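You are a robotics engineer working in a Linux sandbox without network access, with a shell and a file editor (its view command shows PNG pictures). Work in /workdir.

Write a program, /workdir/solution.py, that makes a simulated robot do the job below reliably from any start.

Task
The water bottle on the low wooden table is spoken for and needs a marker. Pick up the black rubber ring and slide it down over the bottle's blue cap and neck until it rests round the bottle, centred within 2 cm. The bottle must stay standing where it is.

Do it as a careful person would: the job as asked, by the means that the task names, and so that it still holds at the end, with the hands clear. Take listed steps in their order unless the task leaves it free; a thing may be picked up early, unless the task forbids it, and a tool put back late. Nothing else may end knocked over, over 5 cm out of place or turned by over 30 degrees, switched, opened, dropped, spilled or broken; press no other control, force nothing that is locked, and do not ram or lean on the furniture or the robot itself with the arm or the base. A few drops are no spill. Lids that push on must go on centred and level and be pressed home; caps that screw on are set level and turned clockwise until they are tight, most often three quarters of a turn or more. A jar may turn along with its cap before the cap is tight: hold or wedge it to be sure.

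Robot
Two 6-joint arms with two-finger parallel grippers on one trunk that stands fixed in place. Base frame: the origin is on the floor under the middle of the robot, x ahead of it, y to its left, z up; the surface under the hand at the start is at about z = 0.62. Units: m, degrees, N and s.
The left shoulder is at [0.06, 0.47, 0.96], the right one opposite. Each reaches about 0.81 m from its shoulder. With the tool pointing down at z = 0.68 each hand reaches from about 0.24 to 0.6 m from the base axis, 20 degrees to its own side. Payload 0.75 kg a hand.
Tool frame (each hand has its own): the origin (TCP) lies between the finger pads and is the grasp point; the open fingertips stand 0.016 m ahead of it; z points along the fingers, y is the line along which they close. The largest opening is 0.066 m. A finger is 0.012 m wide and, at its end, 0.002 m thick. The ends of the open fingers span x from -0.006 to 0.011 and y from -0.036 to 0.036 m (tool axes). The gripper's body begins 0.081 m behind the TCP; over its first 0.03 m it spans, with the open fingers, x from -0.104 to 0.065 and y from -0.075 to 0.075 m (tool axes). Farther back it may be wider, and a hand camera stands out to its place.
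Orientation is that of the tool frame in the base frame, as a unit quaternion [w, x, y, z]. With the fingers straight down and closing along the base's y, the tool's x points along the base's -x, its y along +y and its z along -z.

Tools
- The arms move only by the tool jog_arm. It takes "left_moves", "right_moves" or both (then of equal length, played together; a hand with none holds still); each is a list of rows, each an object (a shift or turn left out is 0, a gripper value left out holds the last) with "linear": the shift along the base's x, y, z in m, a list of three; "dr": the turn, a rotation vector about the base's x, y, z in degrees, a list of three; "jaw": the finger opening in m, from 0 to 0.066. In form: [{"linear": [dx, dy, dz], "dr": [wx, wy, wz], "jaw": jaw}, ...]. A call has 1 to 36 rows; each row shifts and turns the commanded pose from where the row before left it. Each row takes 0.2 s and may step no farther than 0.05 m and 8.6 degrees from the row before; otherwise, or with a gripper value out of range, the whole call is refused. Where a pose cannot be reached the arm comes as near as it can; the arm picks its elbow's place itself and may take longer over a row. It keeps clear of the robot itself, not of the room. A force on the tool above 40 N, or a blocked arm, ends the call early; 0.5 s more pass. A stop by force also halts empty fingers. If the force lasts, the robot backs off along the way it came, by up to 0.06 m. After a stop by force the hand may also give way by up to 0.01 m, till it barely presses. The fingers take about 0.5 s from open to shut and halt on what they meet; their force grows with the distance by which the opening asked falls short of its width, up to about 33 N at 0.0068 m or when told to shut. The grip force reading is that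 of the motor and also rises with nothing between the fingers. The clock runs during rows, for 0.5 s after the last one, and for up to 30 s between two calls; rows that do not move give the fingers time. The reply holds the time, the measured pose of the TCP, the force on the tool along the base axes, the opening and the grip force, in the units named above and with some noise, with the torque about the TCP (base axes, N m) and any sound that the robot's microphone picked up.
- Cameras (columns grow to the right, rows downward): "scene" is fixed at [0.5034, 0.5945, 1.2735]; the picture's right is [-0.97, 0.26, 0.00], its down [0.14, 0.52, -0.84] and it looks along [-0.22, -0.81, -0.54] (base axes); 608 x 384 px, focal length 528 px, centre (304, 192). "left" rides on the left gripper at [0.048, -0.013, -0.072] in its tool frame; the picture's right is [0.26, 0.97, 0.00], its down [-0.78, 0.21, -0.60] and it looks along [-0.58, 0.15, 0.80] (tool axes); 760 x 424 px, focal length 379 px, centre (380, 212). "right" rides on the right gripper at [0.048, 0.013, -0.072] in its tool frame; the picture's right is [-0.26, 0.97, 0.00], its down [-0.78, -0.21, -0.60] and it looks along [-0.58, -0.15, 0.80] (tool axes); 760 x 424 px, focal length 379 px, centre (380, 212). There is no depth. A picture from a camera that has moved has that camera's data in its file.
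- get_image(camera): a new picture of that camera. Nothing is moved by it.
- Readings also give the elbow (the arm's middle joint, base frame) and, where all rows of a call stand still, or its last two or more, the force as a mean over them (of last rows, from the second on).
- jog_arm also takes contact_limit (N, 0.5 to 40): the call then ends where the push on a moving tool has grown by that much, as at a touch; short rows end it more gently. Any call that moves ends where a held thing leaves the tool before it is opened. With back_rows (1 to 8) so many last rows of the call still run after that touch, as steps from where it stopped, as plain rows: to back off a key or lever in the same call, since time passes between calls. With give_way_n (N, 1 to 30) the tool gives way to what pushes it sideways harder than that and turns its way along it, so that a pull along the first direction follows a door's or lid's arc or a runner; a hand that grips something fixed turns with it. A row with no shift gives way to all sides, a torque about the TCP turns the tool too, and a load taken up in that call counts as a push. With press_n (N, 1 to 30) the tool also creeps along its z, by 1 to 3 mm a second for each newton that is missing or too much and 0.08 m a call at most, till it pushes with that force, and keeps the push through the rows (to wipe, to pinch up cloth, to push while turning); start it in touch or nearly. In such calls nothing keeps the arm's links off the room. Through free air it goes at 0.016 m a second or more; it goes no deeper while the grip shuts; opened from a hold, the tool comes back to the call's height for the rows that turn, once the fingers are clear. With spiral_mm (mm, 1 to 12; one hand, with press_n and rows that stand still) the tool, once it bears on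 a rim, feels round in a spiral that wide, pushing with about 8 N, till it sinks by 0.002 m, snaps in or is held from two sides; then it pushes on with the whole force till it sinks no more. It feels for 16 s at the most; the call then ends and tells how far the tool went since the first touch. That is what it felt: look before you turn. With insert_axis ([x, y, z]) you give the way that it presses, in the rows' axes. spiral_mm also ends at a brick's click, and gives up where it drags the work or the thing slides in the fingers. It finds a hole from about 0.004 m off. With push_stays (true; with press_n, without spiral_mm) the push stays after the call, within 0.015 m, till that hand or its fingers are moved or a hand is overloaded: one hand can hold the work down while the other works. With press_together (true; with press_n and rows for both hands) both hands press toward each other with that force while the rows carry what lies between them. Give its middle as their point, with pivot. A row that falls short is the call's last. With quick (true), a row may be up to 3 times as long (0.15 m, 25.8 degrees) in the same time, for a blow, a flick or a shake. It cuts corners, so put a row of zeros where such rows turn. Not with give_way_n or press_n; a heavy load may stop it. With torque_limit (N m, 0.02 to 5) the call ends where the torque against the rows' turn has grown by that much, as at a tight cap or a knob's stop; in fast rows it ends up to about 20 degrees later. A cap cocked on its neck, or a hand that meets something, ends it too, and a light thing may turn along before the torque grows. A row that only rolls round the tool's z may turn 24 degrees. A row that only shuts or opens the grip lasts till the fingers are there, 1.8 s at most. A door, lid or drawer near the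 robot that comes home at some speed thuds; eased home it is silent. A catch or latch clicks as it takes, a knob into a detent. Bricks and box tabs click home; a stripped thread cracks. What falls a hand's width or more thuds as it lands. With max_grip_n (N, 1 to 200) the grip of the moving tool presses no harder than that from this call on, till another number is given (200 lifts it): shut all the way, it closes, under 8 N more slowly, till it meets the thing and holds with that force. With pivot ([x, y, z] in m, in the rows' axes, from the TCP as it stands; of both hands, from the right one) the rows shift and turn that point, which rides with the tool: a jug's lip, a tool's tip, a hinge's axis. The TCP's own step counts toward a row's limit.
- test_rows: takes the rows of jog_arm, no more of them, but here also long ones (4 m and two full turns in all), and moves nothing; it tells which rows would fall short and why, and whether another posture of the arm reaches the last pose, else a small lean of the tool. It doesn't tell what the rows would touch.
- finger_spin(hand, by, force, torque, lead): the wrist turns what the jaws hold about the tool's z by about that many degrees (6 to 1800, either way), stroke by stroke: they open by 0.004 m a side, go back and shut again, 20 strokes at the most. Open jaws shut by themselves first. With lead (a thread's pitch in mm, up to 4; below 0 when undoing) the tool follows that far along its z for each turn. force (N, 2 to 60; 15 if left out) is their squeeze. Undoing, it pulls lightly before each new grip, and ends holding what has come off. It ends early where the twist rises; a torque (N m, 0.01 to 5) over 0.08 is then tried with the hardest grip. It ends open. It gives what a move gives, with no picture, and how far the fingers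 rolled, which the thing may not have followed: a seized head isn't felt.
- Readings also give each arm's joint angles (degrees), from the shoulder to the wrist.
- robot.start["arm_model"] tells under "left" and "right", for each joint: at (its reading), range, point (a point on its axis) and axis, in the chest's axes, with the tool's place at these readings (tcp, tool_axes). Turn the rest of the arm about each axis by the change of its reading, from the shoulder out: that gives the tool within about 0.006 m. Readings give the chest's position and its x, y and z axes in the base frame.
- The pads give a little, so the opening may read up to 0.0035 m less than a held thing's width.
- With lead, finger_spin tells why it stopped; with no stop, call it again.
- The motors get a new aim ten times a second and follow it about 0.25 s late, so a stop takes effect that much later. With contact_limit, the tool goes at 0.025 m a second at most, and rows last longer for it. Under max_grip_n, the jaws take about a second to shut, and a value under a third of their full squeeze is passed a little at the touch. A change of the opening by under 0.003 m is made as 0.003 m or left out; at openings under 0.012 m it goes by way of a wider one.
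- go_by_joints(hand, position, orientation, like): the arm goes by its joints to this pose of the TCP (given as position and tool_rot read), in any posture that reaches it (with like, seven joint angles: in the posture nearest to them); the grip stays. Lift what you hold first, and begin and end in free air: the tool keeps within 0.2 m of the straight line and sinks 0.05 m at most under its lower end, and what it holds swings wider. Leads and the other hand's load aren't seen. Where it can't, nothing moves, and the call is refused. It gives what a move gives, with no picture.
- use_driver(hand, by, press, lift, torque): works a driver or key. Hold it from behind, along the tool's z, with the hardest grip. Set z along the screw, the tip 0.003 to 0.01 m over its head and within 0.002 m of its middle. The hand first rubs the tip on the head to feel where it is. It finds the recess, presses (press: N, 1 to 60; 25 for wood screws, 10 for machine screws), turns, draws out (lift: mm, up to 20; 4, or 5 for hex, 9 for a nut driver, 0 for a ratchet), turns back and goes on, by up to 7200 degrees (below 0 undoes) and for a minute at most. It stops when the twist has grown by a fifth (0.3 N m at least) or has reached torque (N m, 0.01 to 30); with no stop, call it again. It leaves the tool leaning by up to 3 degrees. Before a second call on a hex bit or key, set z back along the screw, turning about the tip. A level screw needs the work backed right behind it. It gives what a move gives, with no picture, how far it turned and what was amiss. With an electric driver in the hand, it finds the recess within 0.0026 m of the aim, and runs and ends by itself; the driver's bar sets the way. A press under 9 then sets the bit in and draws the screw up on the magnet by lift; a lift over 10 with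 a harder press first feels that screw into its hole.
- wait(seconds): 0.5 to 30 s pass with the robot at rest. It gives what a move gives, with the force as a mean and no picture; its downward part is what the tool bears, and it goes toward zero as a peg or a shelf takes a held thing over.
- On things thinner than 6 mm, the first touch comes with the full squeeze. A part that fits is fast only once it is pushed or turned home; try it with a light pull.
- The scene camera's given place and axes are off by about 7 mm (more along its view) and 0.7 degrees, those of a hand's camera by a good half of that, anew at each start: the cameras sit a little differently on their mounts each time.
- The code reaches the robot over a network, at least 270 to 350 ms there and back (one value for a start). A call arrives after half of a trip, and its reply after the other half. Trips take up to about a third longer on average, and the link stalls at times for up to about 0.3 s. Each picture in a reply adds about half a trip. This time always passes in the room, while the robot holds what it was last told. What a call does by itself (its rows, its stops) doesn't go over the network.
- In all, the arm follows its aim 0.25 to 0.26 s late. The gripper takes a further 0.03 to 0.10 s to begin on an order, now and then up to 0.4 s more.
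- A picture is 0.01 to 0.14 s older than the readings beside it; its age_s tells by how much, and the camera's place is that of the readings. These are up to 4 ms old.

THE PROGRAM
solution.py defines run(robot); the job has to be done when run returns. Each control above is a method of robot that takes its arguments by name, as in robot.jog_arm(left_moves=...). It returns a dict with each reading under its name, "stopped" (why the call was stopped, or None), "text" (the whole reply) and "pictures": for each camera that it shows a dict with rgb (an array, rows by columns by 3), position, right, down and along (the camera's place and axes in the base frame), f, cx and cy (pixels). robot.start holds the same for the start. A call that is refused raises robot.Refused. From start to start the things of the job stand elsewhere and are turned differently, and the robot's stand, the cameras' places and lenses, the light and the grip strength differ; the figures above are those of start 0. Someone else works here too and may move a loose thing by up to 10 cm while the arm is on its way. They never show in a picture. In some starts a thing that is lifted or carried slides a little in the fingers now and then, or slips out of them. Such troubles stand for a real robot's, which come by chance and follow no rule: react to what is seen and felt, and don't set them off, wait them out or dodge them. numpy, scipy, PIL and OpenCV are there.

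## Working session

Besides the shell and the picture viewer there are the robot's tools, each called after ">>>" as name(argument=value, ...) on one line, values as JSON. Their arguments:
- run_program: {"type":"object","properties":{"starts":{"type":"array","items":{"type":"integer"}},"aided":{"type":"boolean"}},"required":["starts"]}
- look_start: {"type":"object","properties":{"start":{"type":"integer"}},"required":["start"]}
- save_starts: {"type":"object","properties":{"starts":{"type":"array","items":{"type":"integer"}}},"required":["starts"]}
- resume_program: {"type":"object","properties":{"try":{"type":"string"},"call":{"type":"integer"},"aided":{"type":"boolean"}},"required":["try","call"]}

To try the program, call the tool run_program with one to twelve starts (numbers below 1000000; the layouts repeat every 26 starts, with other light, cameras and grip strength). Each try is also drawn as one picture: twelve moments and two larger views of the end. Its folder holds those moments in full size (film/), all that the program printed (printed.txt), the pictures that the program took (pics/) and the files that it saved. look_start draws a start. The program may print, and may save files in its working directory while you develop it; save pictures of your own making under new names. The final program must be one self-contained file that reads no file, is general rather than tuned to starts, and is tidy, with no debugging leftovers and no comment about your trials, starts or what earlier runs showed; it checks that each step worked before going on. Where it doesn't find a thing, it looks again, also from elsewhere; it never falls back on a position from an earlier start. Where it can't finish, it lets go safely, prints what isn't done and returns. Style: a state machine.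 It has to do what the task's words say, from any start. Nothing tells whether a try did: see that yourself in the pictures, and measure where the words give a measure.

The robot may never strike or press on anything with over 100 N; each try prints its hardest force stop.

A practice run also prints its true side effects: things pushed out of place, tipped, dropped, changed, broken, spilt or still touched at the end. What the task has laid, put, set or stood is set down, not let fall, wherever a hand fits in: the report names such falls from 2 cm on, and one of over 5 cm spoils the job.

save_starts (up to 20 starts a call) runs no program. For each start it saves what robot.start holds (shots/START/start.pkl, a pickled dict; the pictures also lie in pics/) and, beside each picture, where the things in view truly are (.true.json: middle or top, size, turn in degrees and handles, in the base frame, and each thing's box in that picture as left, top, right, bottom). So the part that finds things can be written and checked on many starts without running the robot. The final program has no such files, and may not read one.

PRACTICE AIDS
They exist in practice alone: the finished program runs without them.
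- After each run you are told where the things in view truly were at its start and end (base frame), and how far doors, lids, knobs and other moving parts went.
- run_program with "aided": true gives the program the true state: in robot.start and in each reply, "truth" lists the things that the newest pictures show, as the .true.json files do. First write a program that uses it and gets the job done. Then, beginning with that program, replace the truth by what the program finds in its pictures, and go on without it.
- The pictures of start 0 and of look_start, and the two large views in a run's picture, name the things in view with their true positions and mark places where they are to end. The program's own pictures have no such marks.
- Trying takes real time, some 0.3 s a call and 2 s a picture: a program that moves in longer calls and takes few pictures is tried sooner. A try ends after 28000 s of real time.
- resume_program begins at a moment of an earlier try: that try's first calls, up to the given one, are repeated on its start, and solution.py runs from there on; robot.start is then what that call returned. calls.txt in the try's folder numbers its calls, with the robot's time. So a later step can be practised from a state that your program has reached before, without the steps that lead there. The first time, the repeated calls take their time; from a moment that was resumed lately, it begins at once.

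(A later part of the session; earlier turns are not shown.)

```bash
cd /workdir && ls src dev && wc -l src/* && cat src/e_job.py
```

```text
dev:
build.sh
crop.py
dbg.py
e1.py
e10.py
e11.py
e12.py
e13.py
e14.py
e15.py
e2.py
e3.py
e4.py
e5.py
e6.py
e7.py
e8.py
e9.py
fault.py
fault2.py
last.pkl
lg.sh
lib0.py
m.png
m.py
m1.png
m4.png
mont.py
pic.py
reach.py
rel.py
scene0.png
scene1.png
scene2.png
sil.py
solution_048.py
src_ctx2
src_ctx3
src_ctx4
src_ctx5
src_ctx6
src_ctx7
src_ctx8
states.txt
summ.py
t.py
t109.py
t6.py
t_left.py
tcap.py
tell.py
tfind2.py
tfind3.py
tfing.py
tfit.py
tgrip.py
tlast.py
tlast2.py
tlast3.py
tlast4.py
tlook.py
tnear.py
tpark.py
tplan.py
tring.py
tsee.py
tsq.py
tstart.py
ttip.py
ttips.py
ttips2.py
ttips3.py
twash.py
twash.txt
twash2.py
tz.py
v1.txt
v2.txt
v3.txt
vis0.py
z.png
z.py
zz.py

src:
a_base.py
b_see.py
c_plan.py
d_arm.py
e_job.py
   89 src/a_base.py
  320 src/b_see.py
  182 src/c_plan.py
  154 src/d_arm.py
  489 src/e_job.py
 1234 total


# ------------------------------------------------------------------ the job

def grasp_point(tilt):
    """Where the ring's middle belongs in the grip, from the middle of the fingertips' ends, in tool axes."""
    lower_corner = np.array([np.sign(tilt) * TIP_HALF_WIDTH, 0.0, 0.0])
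    inward = lower_corner[0] * max(1 - abs(tilt) / 35, 0)
    return lower_corner + np.array([inward, 0.0, RING_HALF - TIP_CLEARANCE]) @ attitude(0, tilt)


class Job:
    """Each state is a method that returns the next state. A Setback in any of them leads to recover."""

    MOST_SETBACKS = 12
    MOST_PICKS = 10
    MOST_SKEW = 18  # of the ring in the grip
    EASY_COST = 13  # of a plan
    LOOKOUTS = [(0.27, 0.03, 10), (0.27, 0.19, -20), (0.31, 0.27, 0), (0.27, 0.43, -10)]  # x, outward y, tilt

    def __init__(self, robot):
        self.robot = robot
        self.arms = {side: Arm(robot, side) for side in ("left", "right")}
        self.arm = self.arms["left"]
        self.ring_in_scene = self.cap_in_scene = None  # as the scene camera last saw them
        self.offset = np.zeros(3)  # from the scene camera's places to where the hand has to go
        self.ring = self.cap = None  # where the hand has to go for them
        self.free_spots = []
        self.lookouts = []  # those not yet tried
        self.plan = None
        self.low_at = None  # spot and approach, while the hand is down at the table
        self.lying = None  # the ring's middle on the table, as the hand camera sees it
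        self.held = None  # the ring in the grip, in the camera's axes
        self.held_at = self.held_normal = None  # its middle and its axis, in the tool's axes
        self.seat = None  # where its middle comes to rest on the cap, while the hand is there
        self.cap_shape = None  # as last measured
        self.setbacks = self.picks = self.lift_offs = 0

    def run(self):
        state = self.get_ready
        while state is not None:
            try:
                state = state()
            except (Setback, self.robot.Refused) as setback:
                self.note(setback)
                state = self.recover
                if self.setbacks > self.MOST_SETBACKS + 5:
                    print("Not done: the ring is not on the bottle, and the arm cannot get clear.")
                    return

    def note(self, setback):
        print(f"Setback: {setback}.")
        self.setbacks += 1

    # -- states

    def get_ready(self):
        """Bend an arm that stands stretched out."""
        for arm in self.arms.values():
            arm.bend()
        return self.survey

    def survey(self):
        """Find ring and cap with the scene camera, with the arms out of its way if need be."""
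        view = self.scene()
        if find_ring(view) is None or find_cap(view) is None:
            for arm in self.arms.values():
                arm.park()
            view = self.scene()
        ring, cap = self.ring_in_scene, self.cap_in_scene = find_ring(view), find_cap(view)
        self.ring = None if ring is None else ring + self.offset
        self.cap = None if cap is None else cap + self.offset * LEVEL
        self.free_spots = [] if ring is None else [spot + self.offset for spot in find_free_spots(view, ring)]
        self.lookouts = [(arm, *lookout) for arm in self.arms.values() for lookout in self.LOOKOUTS]
        return self.choose

    def search(self):
        """From the next lookout, look for what the scene camera does not show: ring, cap or free table."""
        self.arm, x, y, tilt = self.lookouts.pop(0)
        arm, place = self.arm, np.array([x, y * self.arm.linkage.outward, 1.05])
        self.park_others()
        arm.set_jaw(JAW_WIDE)
        arm.move(TIP, place, attitude(arm.linkage.bearing(place), tilt), step=0.04)
        view = arm.look()
        self.ring = find_ring(view) if self.ring is None else self.ring
        self.cap = find_cap(view) if self.cap is None else self.cap
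        if self.ring is not None:
            self.free_spots += find_free_spots(view, self.ring)
        return self.choose

    def choose(self):
        """Choose the arm and its attitudes. While there is no easy way, look further."""
        if self.setbacks > self.MOST_SETBACKS or self.picks >= self.MOST_PICKS:
            return self.give_up
        found = self.ring is not None and self.cap is not None
        linkages = {side: arm.linkage for side, arm in self.arms.items()}
        self.plan = make_plan(linkages, self.ring, self.cap, self.free_spots) if found else None
        if self.lookouts and (self.plan is None or self.plan.cost > self.EASY_COST):
            return self.search
        if self.plan is None:
            print("No arm can take the ring to the cap without touching the bottle." if found else
                  f"The {'ring' if self.ring is None else 'bottle'} is nowhere to be seen on the table.")
            return self.give_up
        self.arm = self.arms[self.plan.side]
        return self.approach

    def approach(self):
        """Bring the open hand over the ring, and measure fingertips and ring from there."""
        arm, pick = self.arm, self.plan.pick
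        self.park_others()
        arm.set_jaw(JAW_OPEN)
        self.go_down(self.ring, pick)
        if arm.tips_quality < 0.8:
            raise Setback("the fingertips are not clear in any picture")
        self.measure_lying_ring(self.ring, 0.15)
        axes = attitude(pick.yaw, pick.tilt)
        surprise = self.lying - axes @ (arm.tips + grasp_point(pick.tilt) - TIP) - self.ring
        self.ring = self.ring + surprise
        if np.linalg.norm(surprise) < 0.035:
            if self.ring_in_scene is not None:
                self.correct_places(surprise)
            if arm.linkage.reaches(self.ring, axes) and (self.plan.spot is not None or self.plan_put()):
                self.low_at = self.ring, pick
                return self.close_in
        self.note("the plan does not suit the place where the ring truly lies")
        self.go_up()
        return self.choose

    def close_in(self):
        """Step by step, bring the fingertips down on either side of the ring. If they touch the table, aim higher."""
        arm, pick = self.arm, self.plan.pick
        axes, point = attitude(pick.yaw, pick.tilt), arm.tips + grasp_point(pick.tilt)
        way_up = axes @ HOVER / (axes @ HOVER)[2]
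        last_steps, higher, free_push = 0, 0.0, arm.push
        for _ in range(24):
            miss = arm.place(point) - self.lying - higher * UP
            gap, aside = miss[2], np.linalg.norm((miss - max(miss[2], 0) * way_up)[:2])
            next_gap = max(0.42 * gap - 0.001, 0.009 if aside > 0.004 + 0.2 * gap else 0.0)
            if gap > 0.005:
                free_push = max(free_push, arm.push)
            elif arm.push > free_push + TOUCH_FORCE:
                last_steps, higher, next_gap = 0, higher + gap + TIP_CLEARANCE, 0.006
            elif (gap < 0.0006 and aside < 0.0013) or (last_steps >= 3 and gap < 0.0012 and aside < 0.0022):
                return self.grip
            if last_steps >= 6 or higher > RING_HALF + TIP_CLEARANCE:
                break
            last_steps += next_gap == 0
            arm.step(point, self.lying + higher * UP + next_gap * way_up, axes)
            self.measure_lying_ring(self.lying, 0.012)
        raise Setback("the fingers did not get round the ring")

    def grip(self):
        """Close the fingers. The ring still lies on the table, so its height tells how it is squashed."""
        arm = self.arm
        self.picks += 1
        arm.set_jaw(JAW_HOLD)
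        view = arm.look()
        between = np.append(arm.place(arm.tips + grasp_point(self.plan.pick.tilt))[:2], self.lying[2])
        start = Fit(view.local(between), view.axes.T @ UP, (1 - arm.opening / RING_WIDTH, 0.0))
        ring = fit_ring(view, start, self.closing_line(view), (12, 6, 3, 2), RING_SQUEEZED)
        if ring.quality < 0.4 or np.linalg.norm(ring.centre - start.centre) > 0.004:
            raise Setback("the ring is not between the fingertips")
        self.hold(view, ring)
        return self.lift

    def lift(self):
        """Raise the ring to travelling height, and see how it is held."""
        self.go_up()
        self.measure_held_ring(self.arm.look())
        if self.plan.spot is not None:
            return self.set_down
        skew = angle_between(attitude(0, self.plan.pick.tilt) @ self.held_normal, UP)
        if self.setbacks > self.MOST_SETBACKS or skew > self.MOST_SKEW:
            return self.choose_spot
        return self.carry

    def choose_spot(self):
        """Choose where to lay down a ring that cannot go on as planned."""
        self.watch_scene()
        spots, tilt = [self.ring] + self.free_spots, np.array([self.plan.pick.tilt])
        wanted = spots[0] if self.plan.spot is None else self.plan.spot
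        puts = [table_approaches(self.arm.linkage, spot, self.cap, tilts=tilt)[0] for spot in spots]
        best = np.argmin([put.cost + 10 * np.linalg.norm(spot - wanted) for spot, put in zip(spots, puts)])
        self.plan = self.plan._replace(spot=spots[best], put=puts[best])
        return self.set_down

    def set_down(self):
        """Lay the ring on the table, to take it anew from there. The fingers stay just clear of the table."""
        arm, put, spot = self.arm, self.plan.put, np.append(self.plan.spot[:2], self.ring[2])
        self.go_down(spot, put)
        for gap in (0.025, 0.010, 0.004, 0.003):
            if arm.place(TIP)[2] > spot[2] + gap + 0.001:
                arm.step(TIP, spot + gap * UP, attitude(put.yaw, put.tilt))
        self.held = None
        arm.set_jaw(JAW_OPEN)
        self.go_up()
        return self.survey

    def carry(self):
        """Take the ring over the bottle and find the cap in the hand's picture."""
        arm = self.arm
        self.watch_scene()
        if not self.plan_put():
            return self.choose_spot
        for shift in 0.06 * np.array([(0, 0, 0), (1, 0, 0), (0, 1, 0), (-1, 0, 0), (0, -1, 0)]):
            put = self.plan.put
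            arm.move(arm.tips, put.top + shift, attitude(put.yaw, put.tilt))
            view = arm.look()
            self.measure_held_ring(view)
            for place in (self.cap + shift, find_cap(view)):
                if place is not None and self.measure_seat(view, place + (self.lying[2] - RING_Z) * UP, 0.04):
                    surprise = (self.seat - self.cap) * LEVEL
                    self.cap = self.cap + surprise
                    if np.linalg.norm(surprise) > 0.035:
                        raise Setback("the bottle is not where it was")
                    return self.lower if self.plan_put() else self.choose_spot
        raise Setback("the cap is not in the hand's picture")

    def lower(self):
        """Step by step, bring the ring level and close over the cap, keeping the cap in sight."""
        arm, put = self.arm, self.plan.put
        axes = attitude(put.yaw, put.tilt)
        for gap, aside in ((0.04, 0.042), (0.022, 0.036)):
            level = align(arm.axes @ self.held_normal, UP) @ arm.axes
            if arm.linkage.reaches(self.seat, level):
                axes = level
            if not self.sight_cap(gap, aside, axes, 0.02):
                raise Setback("the cap is not where it was")
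        return self.sight

    def sight(self):
        """Measure the cap from either side of the seat, so that the errors of the way there cancel."""
        arm, axes, looks = self.arm, self.arm.axes, []
        for aside in (-0.018, 0.018):
            if self.sight_cap(0.011, aside, axes, 0.006):
                looks.append((arm.place(self.held_at), self.seat))
        if not looks:
            raise Setback("the cap is not where it was")
        if len(looks) == 2:
            (first, first_seat), (second, second_seat) = looks
            way = (second - first) * LEVEL
            self.seat = first_seat + (second_seat - first_seat) * ((self.seat - first) @ way / (way @ way))
        return self.centre

    def centre(self):
        """Bring the ring just over the seat, on the line along which the shoulder alone will lower it."""
        arm = self.arm
        for attempt in range(16):
            if arm.squeeze < LEAST_SQUEEZE and self.has_slid(arm.look()):
                return self.lift_off
            way_up, miss = arm.shoulder_line(self.held_at), arm.place(self.held_at) - self.seat
            gap, aside = miss[2], np.linalg.norm(miss - miss[2] * way_up)
            if 0.0015 < gap < 0.008 and aside < 0.0002 + 0.00003 * attempt:
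                return self.seat_ring
            next_gap = np.clip(gap if aside > 0.003 else 0.55 * gap, 0.005, 0.012)
            arm.nudge(self.held_at, self.seat + next_gap * way_up, slack=0.0025)
        raise Setback("the ring did not get over the middle of the cap")

    def seat_ring(self):
        """By the shoulder alone, take the ring down onto the cap, and see whether it has strayed."""
        arm = self.arm
        for _ in range(6):
            if arm.place(self.held_at)[2] > self.seat[2] + 0.0017:
                arm.nudge(self.held_at, self.seat + 0.001 * UP, gain=0)
        view = arm.look()
        self.check_seat(view)
        miss = arm.place(self.held_at) - self.seat
        seated = miss[2] < 0.0025 and np.linalg.norm(miss[:2]) < 0.0004 + 0.00005 * self.lift_offs
        return self.release if seated and not self.has_slid(view) else self.lift_off

    def lift_off(self):
        """To aim anew, rise clear of the cap before any move to the side, and see that the ring has come along."""
        arm = self.arm
        self.lift_offs += 1
        for _ in range(6):
            arm.nudge(self.held_at, self.seat + 0.012 * UP, gain=0)
            if arm.place(self.held_at)[2] > self.seat[2] + 0.005:
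                break
        else:
            raise Setback("the hand does not rise from the cap")
        if self.lift_offs % 12 == 0:
            raise Setback("the ring does not come to rest on the cap")
        view = arm.look()
        if self.has_slid(view):
            self.measure_held_ring(view)
            return self.sight
        return self.sight if self.lift_offs % 3 == 0 else self.centre

    def release(self):
        """Open the fingers by degrees, so that the ring does not spring off centre."""
        self.held = None
        while self.arm.opening < JAW_FREE and self.arm.jaw < JAW_OPEN:
            self.arm.set_jaw(max(self.arm.jaw, self.arm.opening) + JAW_STEP)
        self.arm.set_jaw(JAW_OPEN)
        return self.verify

    def verify(self):
        """With the fingers clear of it, see that the ring stays on the cap."""
        arm, seat = self.arm, self.seat
        self.seat = None
        arm.move(arm.tips, np.append(seat[:2], max(seat[2] + 0.02, arm.place(arm.tips)[2])), arm.axes, step=0.01)
        arm.set_jaw(JAW_OPEN)
        view = arm.look()
        ring = locate_seated_ring(view, seat, self.closing_line(view))
        miss = view.base(ring.centre) - seat
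        if ring.quality < 0.35 or np.linalg.norm(miss) > 0.02:
            raise Setback("the ring is not on the cap")
        print(f"The ring rests on the cap, {1000 * np.linalg.norm(miss[:2]):.0f} mm off the bottle's axis and "
              f"{angle_between(view.axes @ ring.normal, UP):.0f} degrees off level. Its hole is narrower than "
              "the cap, so it has not gone down the neck.")
        return self.withdraw

    def withdraw(self):
        """Take the hand away, and see that the ring has not come down meanwhile."""
        self.go_up()
        self.arm.park()
        if find_ring(self.scene()) is not None:
            raise Setback("the ring lies on the table again")

    def recover(self):
        """Go on with the ring if the hand still has it; else get clear and look for it anew."""
        if self.held is not None:
            self.measure_held_ring(self.arm.look())
            if self.plan.spot is None:
                return self.lift
            self.go_up()
            return self.choose_spot
        if self.seat is not None:
            return self.release if self.arm.jaw > JAW_HOLD else self.verify
        if self.low_at is not None and self.arm.place(TIP)[2] < self.low_at[0][2] + 0.015:
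            self.arm.set_jaw(JAW_OPEN)
        self.go_up()
        return self.survey

    def give_up(self):
        print("Not done: the ring is not on the bottle.")
        self.arm.park()

    # -- planning and moving

    def correct_places(self, error):
        """The error of the ring's place in the scene camera is that of all places from that camera."""
        self.offset = self.offset + error
        if self.cap_in_scene is not None:
            self.cap = self.cap + error * LEVEL
        self.free_spots = [spot + error for spot in self.free_spots]
        if self.plan.spot is not None:
            self.plan = self.plan._replace(spot=self.plan.spot + error)

    def plan_put(self):
        """Choose the heading for the cap, if the arm reaches it with the ring level."""
        put = cap_approaches(self.arm.linkage, self.cap, np.array([self.plan.pick.tilt]))[0]
        self.plan = self.plan._replace(put=put)
        return put.cost < IMPOSSIBLE

    def sight_cap(self, gap, aside, axes, within):
        """Hold the ring over the cap, but aside from the camera's line of sight to it, and measure the seat."""
        arm, rim = self.arm, self.seat - SEAT_HEIGHT * UP
        to_camera = axes @ (arm.camera - self.held_at)
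        place = rim + aside * unit(np.cross(axes[:, 1], UP)) + to_camera * (gap + SEAT_HEIGHT) / to_camera[2]
        for _ in range(3):
            if np.linalg.norm(arm.place(self.held_at) - place) > 0.003:
                arm.move(self.held_at, place, axes, step=0.012)
        view = arm.look()
        self.measure_held_ring(view)
        return self.measure_seat(view, rim, within)

    def park_others(self):
        for arm in self.arms.values():
            if arm is not self.arm:
                arm.park()

    def go_down(self, spot, approach):
        """Go over a spot and down to the hovering place, with an eye on the scene and on the fingertips."""
        axes = attitude(approach.yaw, approach.tilt)
        hover = spot + axes @ HOVER
        for share in (0.0, 0.45, 1.0):
            self.arm.move(TIP, approach.top + share * (hover - approach.top), axes)
            self.low_at = spot, approach
            if self.arm.tips_quality < 0.9 and self.held is None:
                self.arm.learn_tips(self.arm.look())
            if self.watch_scene():
                raise Setback("the ring or the bottle has moved")

    def go_up(self):
        """Rise to travelling height, from the table by the way that keeps farthest from the bottle."""
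        arm = self.arm
        if self.low_at is not None and arm.place(TIP)[2] < TRAVEL_Z - 0.02:
            spot, approach = self.low_at
            swing = np.array([approach.yaw - arm.linkage.bearing(spot)])
            self.watch_scene()
            top = table_approaches(arm.linkage, spot, self.cap, swing, np.array([approach.tilt]))[0].top
            axes = attitude(approach.yaw, approach.tilt)
            hover = spot + axes @ HOVER
            if arm.place(TIP)[2] < hover[2] - 0.015:
                arm.move(TIP, hover, axes, step=0.015)
            arm.move(TIP, top, axes)
        if arm.place(TIP)[2] < TRAVEL_Z - 0.012:
            arm.move(TIP, np.append(arm.place(TIP)[:2], TRAVEL_Z), arm.axes, step=0.015)
        self.low_at = self.seat = None

    # -- seeing

    def scene(self):
        return View(self.robot.get_image(camera="scene")["pictures"]["scene"])

    def watch_scene(self):
        """Whether the scene camera shows that ring or bottle has moved. The bottle's new place is noted."""
        def moved(now, before):
            return now is not None and before is not None and np.linalg.norm(now - before) > 0.015

        view = self.scene()
        cap = find_cap(view)
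        if moved(cap, self.cap_in_scene):
            self.cap_in_scene, self.cap = cap, cap + self.offset * LEVEL
            return True
        return self.held is None and moved(find_ring(view), self.ring_in_scene)

    def closing_line(self, view):
        return view.axes.T @ self.arm.axes[:, 1]

    def hidden(self, view):
        arm = self.arm
        return hidden_pixels(view, self.held, view.local(arm.place(arm.tips)), view.axes.T @ arm.axes, arm.opening)

    def hold(self, view, ring):
        """Note how the ring sits in the grip."""
        self.held, self.held_at = ring, self.arm.in_tool(view.base(ring.centre))
        self.held_normal = self.arm.axes.T @ view.axes @ ring.normal

    def measure_lying_ring(self, expected, within):
        """The ring's middle, from the hand's picture. The ring also shows which way is up."""
        view = self.arm.look()
        for place in (expected, find_ring(view, least_score=0.35)):
            if place is not None:
                start = Fit(view.local(place), view.axes.T @ UP)
                ring = fit_ring(view, start, self.closing_line(view), (14, 8, 4, 2), RING_LYING)
                if ring.quality > 0.5 and np.linalg.norm(view.base(ring.centre) - expected) < within:
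                    self.arm.learn_sag(view, ring.normal)
                    self.lying = view.base(ring.centre)
                    return
        raise Setback("the ring is not where it was")

    def has_slid(self, view):
        """Whether the ring no longer sits in the fingers as it did."""
        ring = fit_ring(view, self.held, self.closing_line(view), (6, 3, 2), RING_HELD)
        shift = view.pixel_distance(ring.centre, self.held.centre)
        return ring.quality < 0.2 or ring.shape[0] < LEAST_SQUASH or shift > 3

    def measure_held_ring(self, view):
        """Follow the ring in the fingers. Unless it has slid, it is as far from the camera as before."""
        before, y_axis = self.held, self.closing_line(view)
        ring = fit_ring(view, before, y_axis, (6, 3, 2), RING_HELD)
        fits = [ring] if view.pixel_distance(ring.centre, before.centre) < 2 else []
        if not fits or ring.quality < 0.6:
            turns = Rotation.from_rotvec(np.outer([0, -20, 20, -45, 45], y_axis), degrees=True)
            fits += [fit_ring(view, before._replace(normal=normal), y_axis, (20, 12, 6, 3, 2), RING_SLID)
                     for normal in turns.apply(before.normal)]
        ring = max(fits, key=lambda fit: fit.quality)
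        if ring.quality < 0.3 or ring.shape[0] < LEAST_SQUASH or np.linalg.norm(ring.centre - before.centre) > 0.012:
            self.held = None
            raise Setback("the ring has left the fingers")
        self.hold(view, ring)

    def measure_seat(self, view, expected, within):
        """Measure the seat, if enough of the cap's rim shows. From afar, the cap also shows which way is up."""
        from_afar = within > 0.01
        stiffness = CAP_FAR if from_afar else CAP_NEAR
        cap = locate_cap(view, expected, within, self.closing_line(view), self.hidden(view), stiffness)
        if cap.quality < 0.2 or np.abs(view.base(cap.centre) - expected).max() > 1.2 * within:
            return False
        if from_afar:
            self.arm.learn_sag(view, cap.normal)
        self.seat, self.cap_shape = view.base(cap.centre) + SEAT_HEIGHT * UP, cap.shape
        return True

    def check_seat(self, view):
        """See that the cap is under the ring, and refine the seat by what still shows of the cap's outline."""
        rim, hidden = self.seat - SEAT_HEIGHT * UP, self.hidden(view)
        if not shows_cap(view, rim, hidden):
            raise Setback("the cap is not under the ring")
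        start = Fit(view.local(rim), view.axes.T @ UP, self.cap_shape)
        cap = fit_cap(view, start, self.closing_line(view), hidden, CAP_COVERED)
        if cap.quality > 0.1 and np.linalg.norm(cap.centre - start.centre) < 0.0012:
            self.seat = self.seat + (view.base(cap.centre) - rim) * LEVEL


def run(robot):
    Job(robot).run()
```

```bash
cd /workdir && cat src/a_base.py src/b_see.py
```

```text
"""Put the black rubber ring on the water bottle, level and centred on its blue cap.

The job is a state machine (class Job). The scene camera tells roughly where the ring and the cap
are. All fine work is done from the hand camera, which sees fingertips, ring and cap in one picture,
so that the errors of the arm's readings drop out. Lengths are in m and angles in degrees.
"""
from collections import namedtuple
from functools import partial

import cv2
import numpy as np
from scipy import ndimage
from scipy.optimize import least_squares
from scipy.spatial.transform import Rotation

UP = np.array([0.0, 0.0, 1.0])
LEVEL = np.array([1.0, 1.0, 0.0])
TABLE_Z = 0.62

RING_RADIUS = 0.0154  # of the wall's centre line
RING_HALF = 0.0025  # half the wall's width and height
RING_CHAMFER = 0.0012
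RING_WIDTH = 2 * (RING_RADIUS + RING_HALF)
RING_Z = TABLE_Z + RING_HALF

CAP_Z = TABLE_Z + 0.225  # height of the cap's upper rim
CAP_TOP_RADIUS, CAP_SKIRT_RADIUS, CAP_HEIGHT, CAP_SIDES = 0.0143, 0.0153, 0.0077, 10
SEAT_HEIGHT = 0.0043  # of the ring's middle over the rim, when the ring comes to bear

JAW_WIDE = 0.066
JAW_OPEN = 0.050
JAW_FREE = 0.0375  # just clear of the ring
JAW_HOLD = 0.0265  # the soft ring is held only once it is squashed this far
JAW_STEP = 0.0031  # the least change that the jaws make
LEAST_SQUEEZE = 1.0  # N, with which the fingers hold the ring
LEAST_SQUASH = 0.13  # of a held ring, as a share of its width
TIP = np.array([0.0025, 0.0, 0.016])  # middle of the fingertips' ends, tool axes
TIP_HALF_WIDTH = 0.005
TIP_CLEARANCE = 0.001  # over the table, as the fingers close
TOUCH_FORCE = 3.0  # N, beyond what friction shows in free air

TRAVEL_Z = CAP_Z + 0.055  # fingertip height at which the hand passes over the bottle
HOVER = np.array([0.015, 0.0, -0.06])  # from a thing to the fingertips at the first close look, tool axes


def unit(v):
    return v / np.linalg.norm(v, axis=-1, keepdims=True)


def grid(*steps):
    return np.stack(np.meshgrid(*steps), -1).reshape(-1, len(steps))


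def turn(axis, degrees):
    """Rotation matrices about 'x', 'y' or 'z', one for each angle."""
    vector = np.multiply.outer(np.radians(degrees), np.eye(3)["xyz".index(axis)])
    return Rotation.from_rotvec(vector.reshape(-1, 3)).as_matrix().reshape(*np.shape(degrees), 3, 3)


def attitude(yaw, tilt):
    """Tool axes with the fingers down, their ends level, and tilted toward the heading yaw."""
    return turn("z", yaw) @ turn("y", 180.0 - np.asarray(tilt))


def angle_between(a, b):
    return np.degrees(np.arccos(np.clip(a @ b, -1, 1)))


def align(a, b):
    """The smallest rotation that takes direction a to direction b."""
    return Rotation.align_vectors(b, a)[0].as_matrix()


def rotation_vector(start, end):
    """The turn from one set of axes to another."""
    return Rotation.from_matrix(end @ start.T).as_rotvec(degrees=True)


def across(v, normal):
    """The part of v at right angles to the normal."""
    return v - normal * (v @ normal)


def frame(normal, y):
    """Axes whose z is the normal and whose y is as near to y as can be."""
    y = unit(across(y, normal))
    return np.column_stack([np.cross(y, normal), y, normal])


# ------------------------------------------------------------------ finding things in pictures

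class View:
    """A picture with its camera. Points called local are in the camera's axes."""

    def __init__(self, picture):
        self.rgb = np.asarray(picture["rgb"], np.float32)
        self.origin = np.array(picture["position"], float)
        self.axes = Rotation.from_matrix(
            np.column_stack([picture["right"], picture["down"], picture["along"]])).as_matrix()
        self.focal = picture["f"]
        self.centre = np.array([picture["cx"], picture["cy"]]) - 0.5

    def turn_about(self, pivot, rotation):
        self.origin = pivot + rotation @ (self.origin - pivot)
        self.axes = rotation @ self.axes

    def local(self, points):
        return (points - self.origin) @ self.axes

    def base(self, local):
        return self.origin + local @ self.axes.T

    def pixels(self, local):
        return local[..., :2] / np.maximum(local[..., 2:], 1e-3) * self.focal + self.centre

    def pixel_distance(self, a, b):
        return np.linalg.norm(self.pixels(a) - self.pixels(b))

    def ray(self, pixel):
        return np.append((pixel - self.centre) / self.focal, 1.0)

    def on_level(self, pixel, z):
        """Where a pixel's ray meets the height z, or None."""
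        way = self.axes @ self.ray(pixel)
        distance = (z - self.origin[2]) / way[2] if way[2] < 0 else -1
        return self.origin + distance * way if distance > 0 else None

    def sample(self, image, pixels):
        """An image's values at a grid of pixels, and which of these lie inside the picture."""
        inside = ((pixels >= 0) & (pixels <= np.array(image.shape[1::-1]) - 1)).all(-1)
        pixels = np.clip(pixels, -10, 1e4).astype(np.float32)
        return cv2.remap(image, pixels[..., 0], pixels[..., 1], cv2.INTER_CUBIC), inside


MAP_STEP = 0.0015
MAP = np.stack(np.meshgrid(np.arange(0.12, 0.78, MAP_STEP), np.arange(-0.6, 0.7, MAP_STEP), RING_Z,
                           indexing="ij"), -1)[:, :, 0]


def table_map(view):
    """The picture as seen straight down on the table, and which parts of that the camera sees."""
    return view.sample(view.rgb, view.pixels(view.local(MAP)))


def find_ring(view, least_score=0.72):
    """The place on the table of a black circle of the ring's size, lighter inside and out, or None."""
    top, seen = table_map(view)
    light = np.where(seen, np.log(np.clip(top[..., 0], 0, 255) + 12), np.nan).astype(np.float32)
    darkest = cv2.erode(np.where(seen, light, 9), np.ones((3, 3), np.uint8))

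    def shifted(image, radius, angle):
        offset = np.round(radius / MAP_STEP * np.array([np.cos(angle), np.sin(angle)])).astype(int)
        return np.roll(image, -offset, (0, 1))

    total, count = np.zeros(seen.shape), np.zeros(seen.shape)
    for angle in np.linspace(0, 2 * np.pi, 20, endpoint=False):
        around = np.minimum(shifted(light, 0.0235, angle), shifted(light, 0.006, angle))
        contrast = np.clip(around - shifted(darkest, RING_RADIUS, angle), -0.3, 0.9)
        total += np.nan_to_num(contrast)
        count += np.isfinite(contrast)
    score = ndimage.uniform_filter(total / np.maximum(count, 11), 3)
    best = np.unravel_index(score.argmax(), score.shape)
    return MAP[best].copy() if score[best] > least_score else None


def is_blue(colours):
    red, green, blue = np.moveaxis(colours, -1, 0)
    return (blue - red > np.minimum(0.25 * (blue + red) + 5, 60)) & (blue > 0.9 * green)


def shows_cap(view, place, hidden):
    """Whether the picture has the cap's colour around a place on its top, as far as that is not hidden."""
    steps = np.linspace(-0.009, 0.009, 13)
    pixels = view.pixels(view.local(place + grid(steps, steps, [0])[None]))
    colours, inside = view.sample(view.rgb, pixels)
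    seen = inside & (view.sample(hidden, pixels)[0] < 0.5)
    return (is_blue(colours) & seen).sum() >= 0.4 * seen.sum()


def find_cap(view):
    """The place of the cap: a blue spot of its size at its height, with a pale neck below. Or None."""
    labels, _ = ndimage.label(ndimage.binary_opening(is_blue(cv2.GaussianBlur(view.rgb, (0, 0), 0.8))))
    found = []
    for number, box in enumerate(ndimage.find_objects(labels), 1):
        rows, columns = np.nonzero(labels[box] == number)
        pixel = np.array([columns.mean() + box[1].start, rows.mean() + box[0].start])
        place = view.on_level(pixel, CAP_Z - 0.002)
        if place is None or not (0.15 < place[0] < 0.8 and abs(place[1]) < 0.7):
            continue
        radius = CAP_TOP_RADIUS * view.focal / view.local(place)[2]
        size = len(rows) / (np.pi * radius ** 2 * unit(view.origin - place)[2])
        body = place - np.linspace(0.03, 0.09, 7)[None, :, None] * UP
        colours, inside = view.sample(view.rgb, view.pixels(view.local(body)))
        pale = (colours[..., 2] > 0.8 * colours[..., 0]) & (colours.min(-1) > 70)
        if 0.45 < size < 2.2:
            found.append((abs(np.log(size)) + 1.5 * (inside & ~pale).mean(), place))
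    misfit, place = min(found, key=lambda option: option[0], default=(np.inf, None))
    return np.array([place[0], place[1], CAP_Z]) if misfit < 1.4 else None


def find_free_spots(view, ring):
    """Spots between the two arms that the picture shows to be bare table for 6 cm around."""
    top, seen = table_map(view)
    from_ring = np.linalg.norm(MAP - ring, axis=-1)
    beside_ring = seen & (from_ring > 0.035) & (from_ring < 0.06)
    if not beside_ring.any():
        return []
    tone = np.log(np.clip(cv2.blur(top, (3, 3)), 0, 255) + 10)
    tone -= np.median(tone[beside_ring], 0)
    wood = seen & (np.abs(tone.mean(-1)) < 0.45) & (np.abs(tone[..., 0] - tone[..., 1]) < 0.11)
    wood &= np.abs(tone[..., 0] - tone[..., 2]) < 0.3
    free = ndimage.distance_transform_edt(wood | (from_ring < 0.035)) * MAP_STEP > 0.06
    free &= (np.abs(MAP[..., 1]) < 0.3) & (MAP[..., 0] > 0.25) & (MAP[..., 0] < 0.52) & (from_ring > 0.04)
    return list(MAP[::14, ::14][free[::14, ::14]])


# ------------------------------------------------------------------ measuring ring, cap and fingertips

# A fitted thing, in the camera's axes. Quality is the share of its outline that the picture bears out.
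Fit = namedtuple("Fit", "centre normal shape quality", defaults=((0.0, 0.0), 0.0))

# How firmly a fit keeps to its start, in pixels per unit: the normal's tilts about x and y, the shape's
# numbers, the centre's height along the normal, its depth in the picture, and the common bias of all edges.
Stiffness = namedtuple("Stiffness", "tilts shape height depth bias", defaults=(1e4, 0, 0, 1))
RING_LYING = Stiffness(tilts=20)
RING_SQUEEZED = Stiffness(tilts=300, shape=1, height=5000)
RING_HELD = Stiffness(tilts=(2000, 20), shape=(1, 30), depth=1e5)
RING_SLID = Stiffness(tilts=(2000, 2))
RING_LOOSE = Stiffness(tilts=2)
CAP_FAR = Stiffness(tilts=30, shape=1, height=400, bias=30)
CAP_NEAR = Stiffness(tilts=1000, shape=1, height=400, bias=30)
CAP_COVERED = Stiffness(tilts=1e5, shape=100, height=1e4, bias=30)
FINGERS = Stiffness(tilts=60, shape=1e6, bias=30)

RING_SECTION = np.array([(a * r, b * h) for a in (-1, 1) for b in (-1, 1) for r, h in
                         ((RING_HALF, RING_HALF - RING_CHAMFER), (RING_HALF - RING_CHAMFER, RING_HALF))])
RING_SPOKES = np.linspace(0, 2 * np.pi, 80, endpoint=False)
FINGER_EDGES = np.array([[(0.0099, 0.0127, -0.025), (0.005, 0.0016, 0)], [(0.005, 0, 0), (-0.005, 0, 0)],
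                         [(-0.005, 0, 0), (-0.0138, 0.0023, -0.025)]])  # from the middle of a finger's end
EDGE_STEP, EDGE_SIDE = 0.25, 8  # pixels between samples across an edge; samples to either side of it


def outward_normals(tangents, points):
    normals = unit(tangents[:, ::-1] * [1, -1])
    return normals * np.sign(((points - points.mean(0)) * normals).sum())


def ring_outline(view, centre, axes, squash, slant):
    """Pixels of the ring's outer and inner edge, and their normals, which point away from the rubber.

    The ring is squashed by a share of its width, along a line that lies at a slant to the y axis.
    """
    spokes, line = np.column_stack([np.cos(RING_SPOKES), np.sin(RING_SPOKES)]), np.array([np.sin(slant), np.cos(slant)])
    spokes = (spokes - squash * np.outer(spokes @ line, line)) @ axes[:, :2].T
    middle = view.pixels(centre + RING_RADIUS * spokes)
    normals = outward_normals(np.roll(middle, -1, 0) - np.roll(middle, 1, 0), middle)
    corners = view.pixels(centre + spokes[:, None] * (RING_RADIUS + RING_SECTION[:, :1])
                          + RING_SECTION[:, 1:] * axes[:, 2])
    reach, each = (corners * normals[:, None]).sum(2), np.arange(len(spokes))
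    return np.r_[corners[each, reach.argmax(1)], corners[each, reach.argmin(1)]], np.r_[normals, -normals]


def cap_outline(view, centre, axes, phase):
    """Pixels of the cap's upper rim, then of its lower rim, with their outward normals."""
    angles = phase + np.arange(CAP_SIDES + 1) * 2 * np.pi / CAP_SIDES
    spokes = np.column_stack([np.cos(angles), np.sin(angles)]) @ axes[:, :2].T
    side, share = np.repeat(np.arange(CAP_SIDES), 6), np.tile(np.linspace(0.12, 0.88, 6), CAP_SIDES)[:, None]
    points, normals = [], []
    for radius, depth in ((CAP_TOP_RADIUS, 0), (CAP_SKIRT_RADIUS, CAP_HEIGHT)):
        corners = view.pixels(centre - depth * axes[:, 2] + radius * spokes)
        tangents = corners[side + 1] - corners[side]
        points.append(corners[side] + share * tangents)
        normals.append(outward_normals(tangents, points[-1]))
    return np.concatenate(points), np.concatenate(normals)


def finger_outline(view, centre, axes, opening):
    """Pixels of the edges of both fingers near their ends, with their outward normals."""
    points, normals = [], []
    for side in (-1, 1):
        for start, end in view.pixels(centre + ((FINGER_EDGES + [0, opening / 2, 0]) * [1, side, 1]) @ axes.T):
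            points.append(np.linspace(start, end, 16)[2:-2])
            normals.append(np.tile(side * unit((end - start)[::-1] * [-1, 1]), (12, 1)))
    return np.concatenate(points), np.concatenate(normals)


def best_centre(view, image, centre, points, normals, shifts):
    """Of an outline's shifted centres, the one at which the image rises most from inside to outside."""
    centres = centre + shifts
    scales = (centre[2] / centres[:, 2])[:, None, None]
    moved = view.pixels(centres)[:, None] + scales * (points - view.pixels(centre))
    (outer, seen), (inner, _) = (view.sample(image, moved + k * normals) for k in (3, -3))
    return centres[np.nansum(np.clip(outer - inner, -0.2, 0.5) * seen, 1).argmax()]


def nearest_edges(view, image, points, normals, reach, strength):
    """The strongest edge along each normal: its pixel, its strength, and the values before and behind it."""
    steps = np.arange(-reach - EDGE_SIDE * EDGE_STEP, reach + EDGE_SIDE * EDGE_STEP + 0.01, EDGE_STEP)
    values, inside = view.sample(image, points[:, None] + steps[:, None] * normals[:, None])
    score = strength(np.gradient(values, EDGE_STEP, axis=1))
    each, at = np.arange(len(points)), score[:, EDGE_SIDE:-EDGE_SIDE].argmax(1) + EDGE_SIDE
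    before, peak, after = (score[each, at + k] for k in (-2, 0, 2))
    finer = np.clip((before - after) / np.minimum(before - 2 * peak + after, -1e-6), -2, 2) * EDGE_STEP
    edges = points + (steps[at] + finer)[:, None] * normals
    return edges, peak * inside.all(1), values[each, at - EDGE_SIDE], values[each, at + EDGE_SIDE]


def fit_outline(outline, edges_of, start, y_axis, reaches, stiffness):
    """Fit a centre, a normal and a shape to edges, searching ever closer to the outline."""
    axes = frame(start.normal, y_axis)

    def pose(x):
        return x[:3], axes @ Rotation.from_rotvec([x[3], x[4], 0]).as_matrix(), *x[6:]

    def misfit(x):
        gaps = (((outline(*pose(x))[0] - edges) * normals).sum(1) + x[5])[usable]
        return np.r_[gaps / np.sqrt(1 + np.abs(gaps) / max(0.4, reach / 8)),
                     stiffness.height * (x[:3] - start.centre) @ start.normal,
                     stiffness.depth * (x[2] - start.centre[2]), x[3:5] * stiffness.tilts,
                     stiffness.bias * x[5], (x[6:] - start.shape) * stiffness.shape]

    x = np.r_[start.centre, 0, 0, 0, start.shape]
    scales = [0.001] * 3 + [0.02, 0.02, 0.5] + [0.02] * len(start.shape)
    for reach in reaches:
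        points, normals = outline(*pose(x))
        edges, usable = edges_of(points, normals, reach)
        if usable.sum() < 12:
            return start._replace(quality=0.0)
        x = least_squares(misfit, x, x_scale=scales, max_nfev=15).x
    borne_out = (np.abs(misfit(x)[:usable.sum()]) < 0.55).sum() / len(usable)
    return Fit(x[:3], pose(x)[1][:, 2], x[6:], borne_out)


def fit_ring(view, start, y_axis, reaches, stiffness):
    image = cv2.GaussianBlur(view.rgb.max(2), (0, 0), 0.6)

    def edges_of(points, normals, reach):
        edges, peak, rubber, beyond = nearest_edges(view, image, points, normals, reach, lambda slope: slope)
        return edges, (peak > 8) & (rubber < 110) & (beyond > 1.3 * rubber + 25)

    return fit_outline(partial(ring_outline, view), edges_of, start, y_axis, reaches, stiffness)


def hidden_pixels(view, ring, tips, axes, opening):
    """The pixels that the held ring and the fingers cover, and a few more. All is in the camera's axes."""
    hidden = np.zeros(view.rgb.shape[:2], np.uint8)
    rubber = ring_outline(view, ring.centre, frame(ring.normal, axes[:, 1]), *ring.shape)[0]
    cv2.fillPoly(hidden, [np.round(edge).astype(np.int32) for edge in np.split(rubber, 2)], 1)
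    corners = np.concatenate([FINGER_EDGES[0], FINGER_EDGES[2]])
    corners[[0, 3]] += corners[[0, 3]] - corners[[1, 2]]
    for side in (-1, 1):
        finger = view.pixels(tips + ((corners + [0, opening / 2, 0]) * [1, side, 1]) @ axes.T)
        cv2.fillPoly(hidden, [np.round(finger).astype(np.int32)], 1)
    return cv2.dilate(hidden, np.ones((7, 7), np.uint8)).astype(np.float32)


def fit_cap(view, start, y_axis, hidden, stiffness):
    """Measure the cap where it is not hidden. Its shape is the turn of its corners."""
    image = cv2.GaussianBlur(view.rgb, (0, 0), 0.6)
    upper = np.arange(12 * CAP_SIDES) < 6 * CAP_SIDES

    def strength(slope):
        right_way = np.where(upper[:, None], slope[..., 2] < slope[..., 0], slope.sum(2) > 0)
        return np.linalg.norm(slope, axis=2) * right_way

    def edges_of(points, normals, reach):
        edges, peak, within, beyond = nearest_edges(view, image, points, normals, reach, strength)
        skirt_shows = ((points - np.roll(points, len(points) // 2, 0)) * normals).sum(1) > 1.5
        usable = np.where(upper, within[:, 2] > within[:, 0] + 12, skirt_shows & (beyond[:, 0] > 80))
        return edges, usable & (peak > 6) & (view.sample(hidden, edges[None])[0][0] < 0.5)

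    return fit_outline(partial(cap_outline, view), edges_of, start, y_axis, (6, 4, 2), stiffness)


def locate_cap(view, expected, within, y_axis, hidden, stiffness):
    """Search for the cap around the place where it is expected, and measure it."""
    red, _, blue = np.moveaxis(cv2.GaussianBlur(view.rgb, (0, 0), 1.5), -1, 0)
    not_blue = np.where(hidden > 0.5, np.nan, -np.clip((blue - red) / (blue + red + 40), 0, 1))
    centre, normal, steps = view.local(expected), view.axes.T @ UP, np.linspace(-within, within, 55)
    points, normals = (part[:6 * CAP_SIDES] for part in cap_outline(view, centre, frame(normal, y_axis), 0))
    centre = best_centre(view, not_blue, centre, points, normals, grid(steps, steps, [0]) @ view.axes)
    fits = [fit_cap(view, Fit(centre, normal, [phase]), y_axis, hidden, stiffness)
            for phase in np.arange(3) * 2 * np.pi / (3 * CAP_SIDES)]
    return max(fits, key=lambda fit: fit.quality)


def locate_seated_ring(view, seat, y_axis):
    """Measure the ring on the cap, where it lies level or hangs over the rim to some side."""
    headings = turn("z", np.arange(0, 360, 45)) @ [1.0, 0.0, 0.0]
    poses = [(seat, UP)] + [(seat + out * heading - down * UP, unit(UP + slope * heading)) for heading in headings
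                            for out, down, slope in ((0.004, 0.002, 0.5), (0.010, 0.007, 1.5))]
    fits = [fit_ring(view, Fit(view.local(centre), view.axes.T @ normal), y_axis, (14, 8, 4, 2), RING_LOOSE)
            for centre, normal in poses]
    return max(fits, key=lambda fit: fit.quality - 0.003 * angle_between(view.axes @ fit.normal, UP))


def locate_fingertips(view, expected, axes, opening):
    """Search for the middle of the open fingertips' ends, and measure it."""
    image = cv2.GaussianBlur(view.rgb.max(2), (0, 0), 0.6)
    centre, axes, steps = view.local(expected), view.axes.T @ axes, np.linspace(-0.019, 0.019, 29)
    centre = best_centre(view, np.log(image + 10), centre, *finger_outline(view, centre, axes, opening),
                         grid(steps, steps, steps))

    def edges_of(points, normals, reach):
        edges, peak = nearest_edges(view, image, points, normals, reach, lambda slope: slope)[:2]
        return edges, peak > 6

    return fit_outline(partial(finger_outline, view), edges_of, Fit(centre, axes[:, 2], [opening]),
                       axes[:, 1], (8, 5, 3, 2), FINGERS)
```

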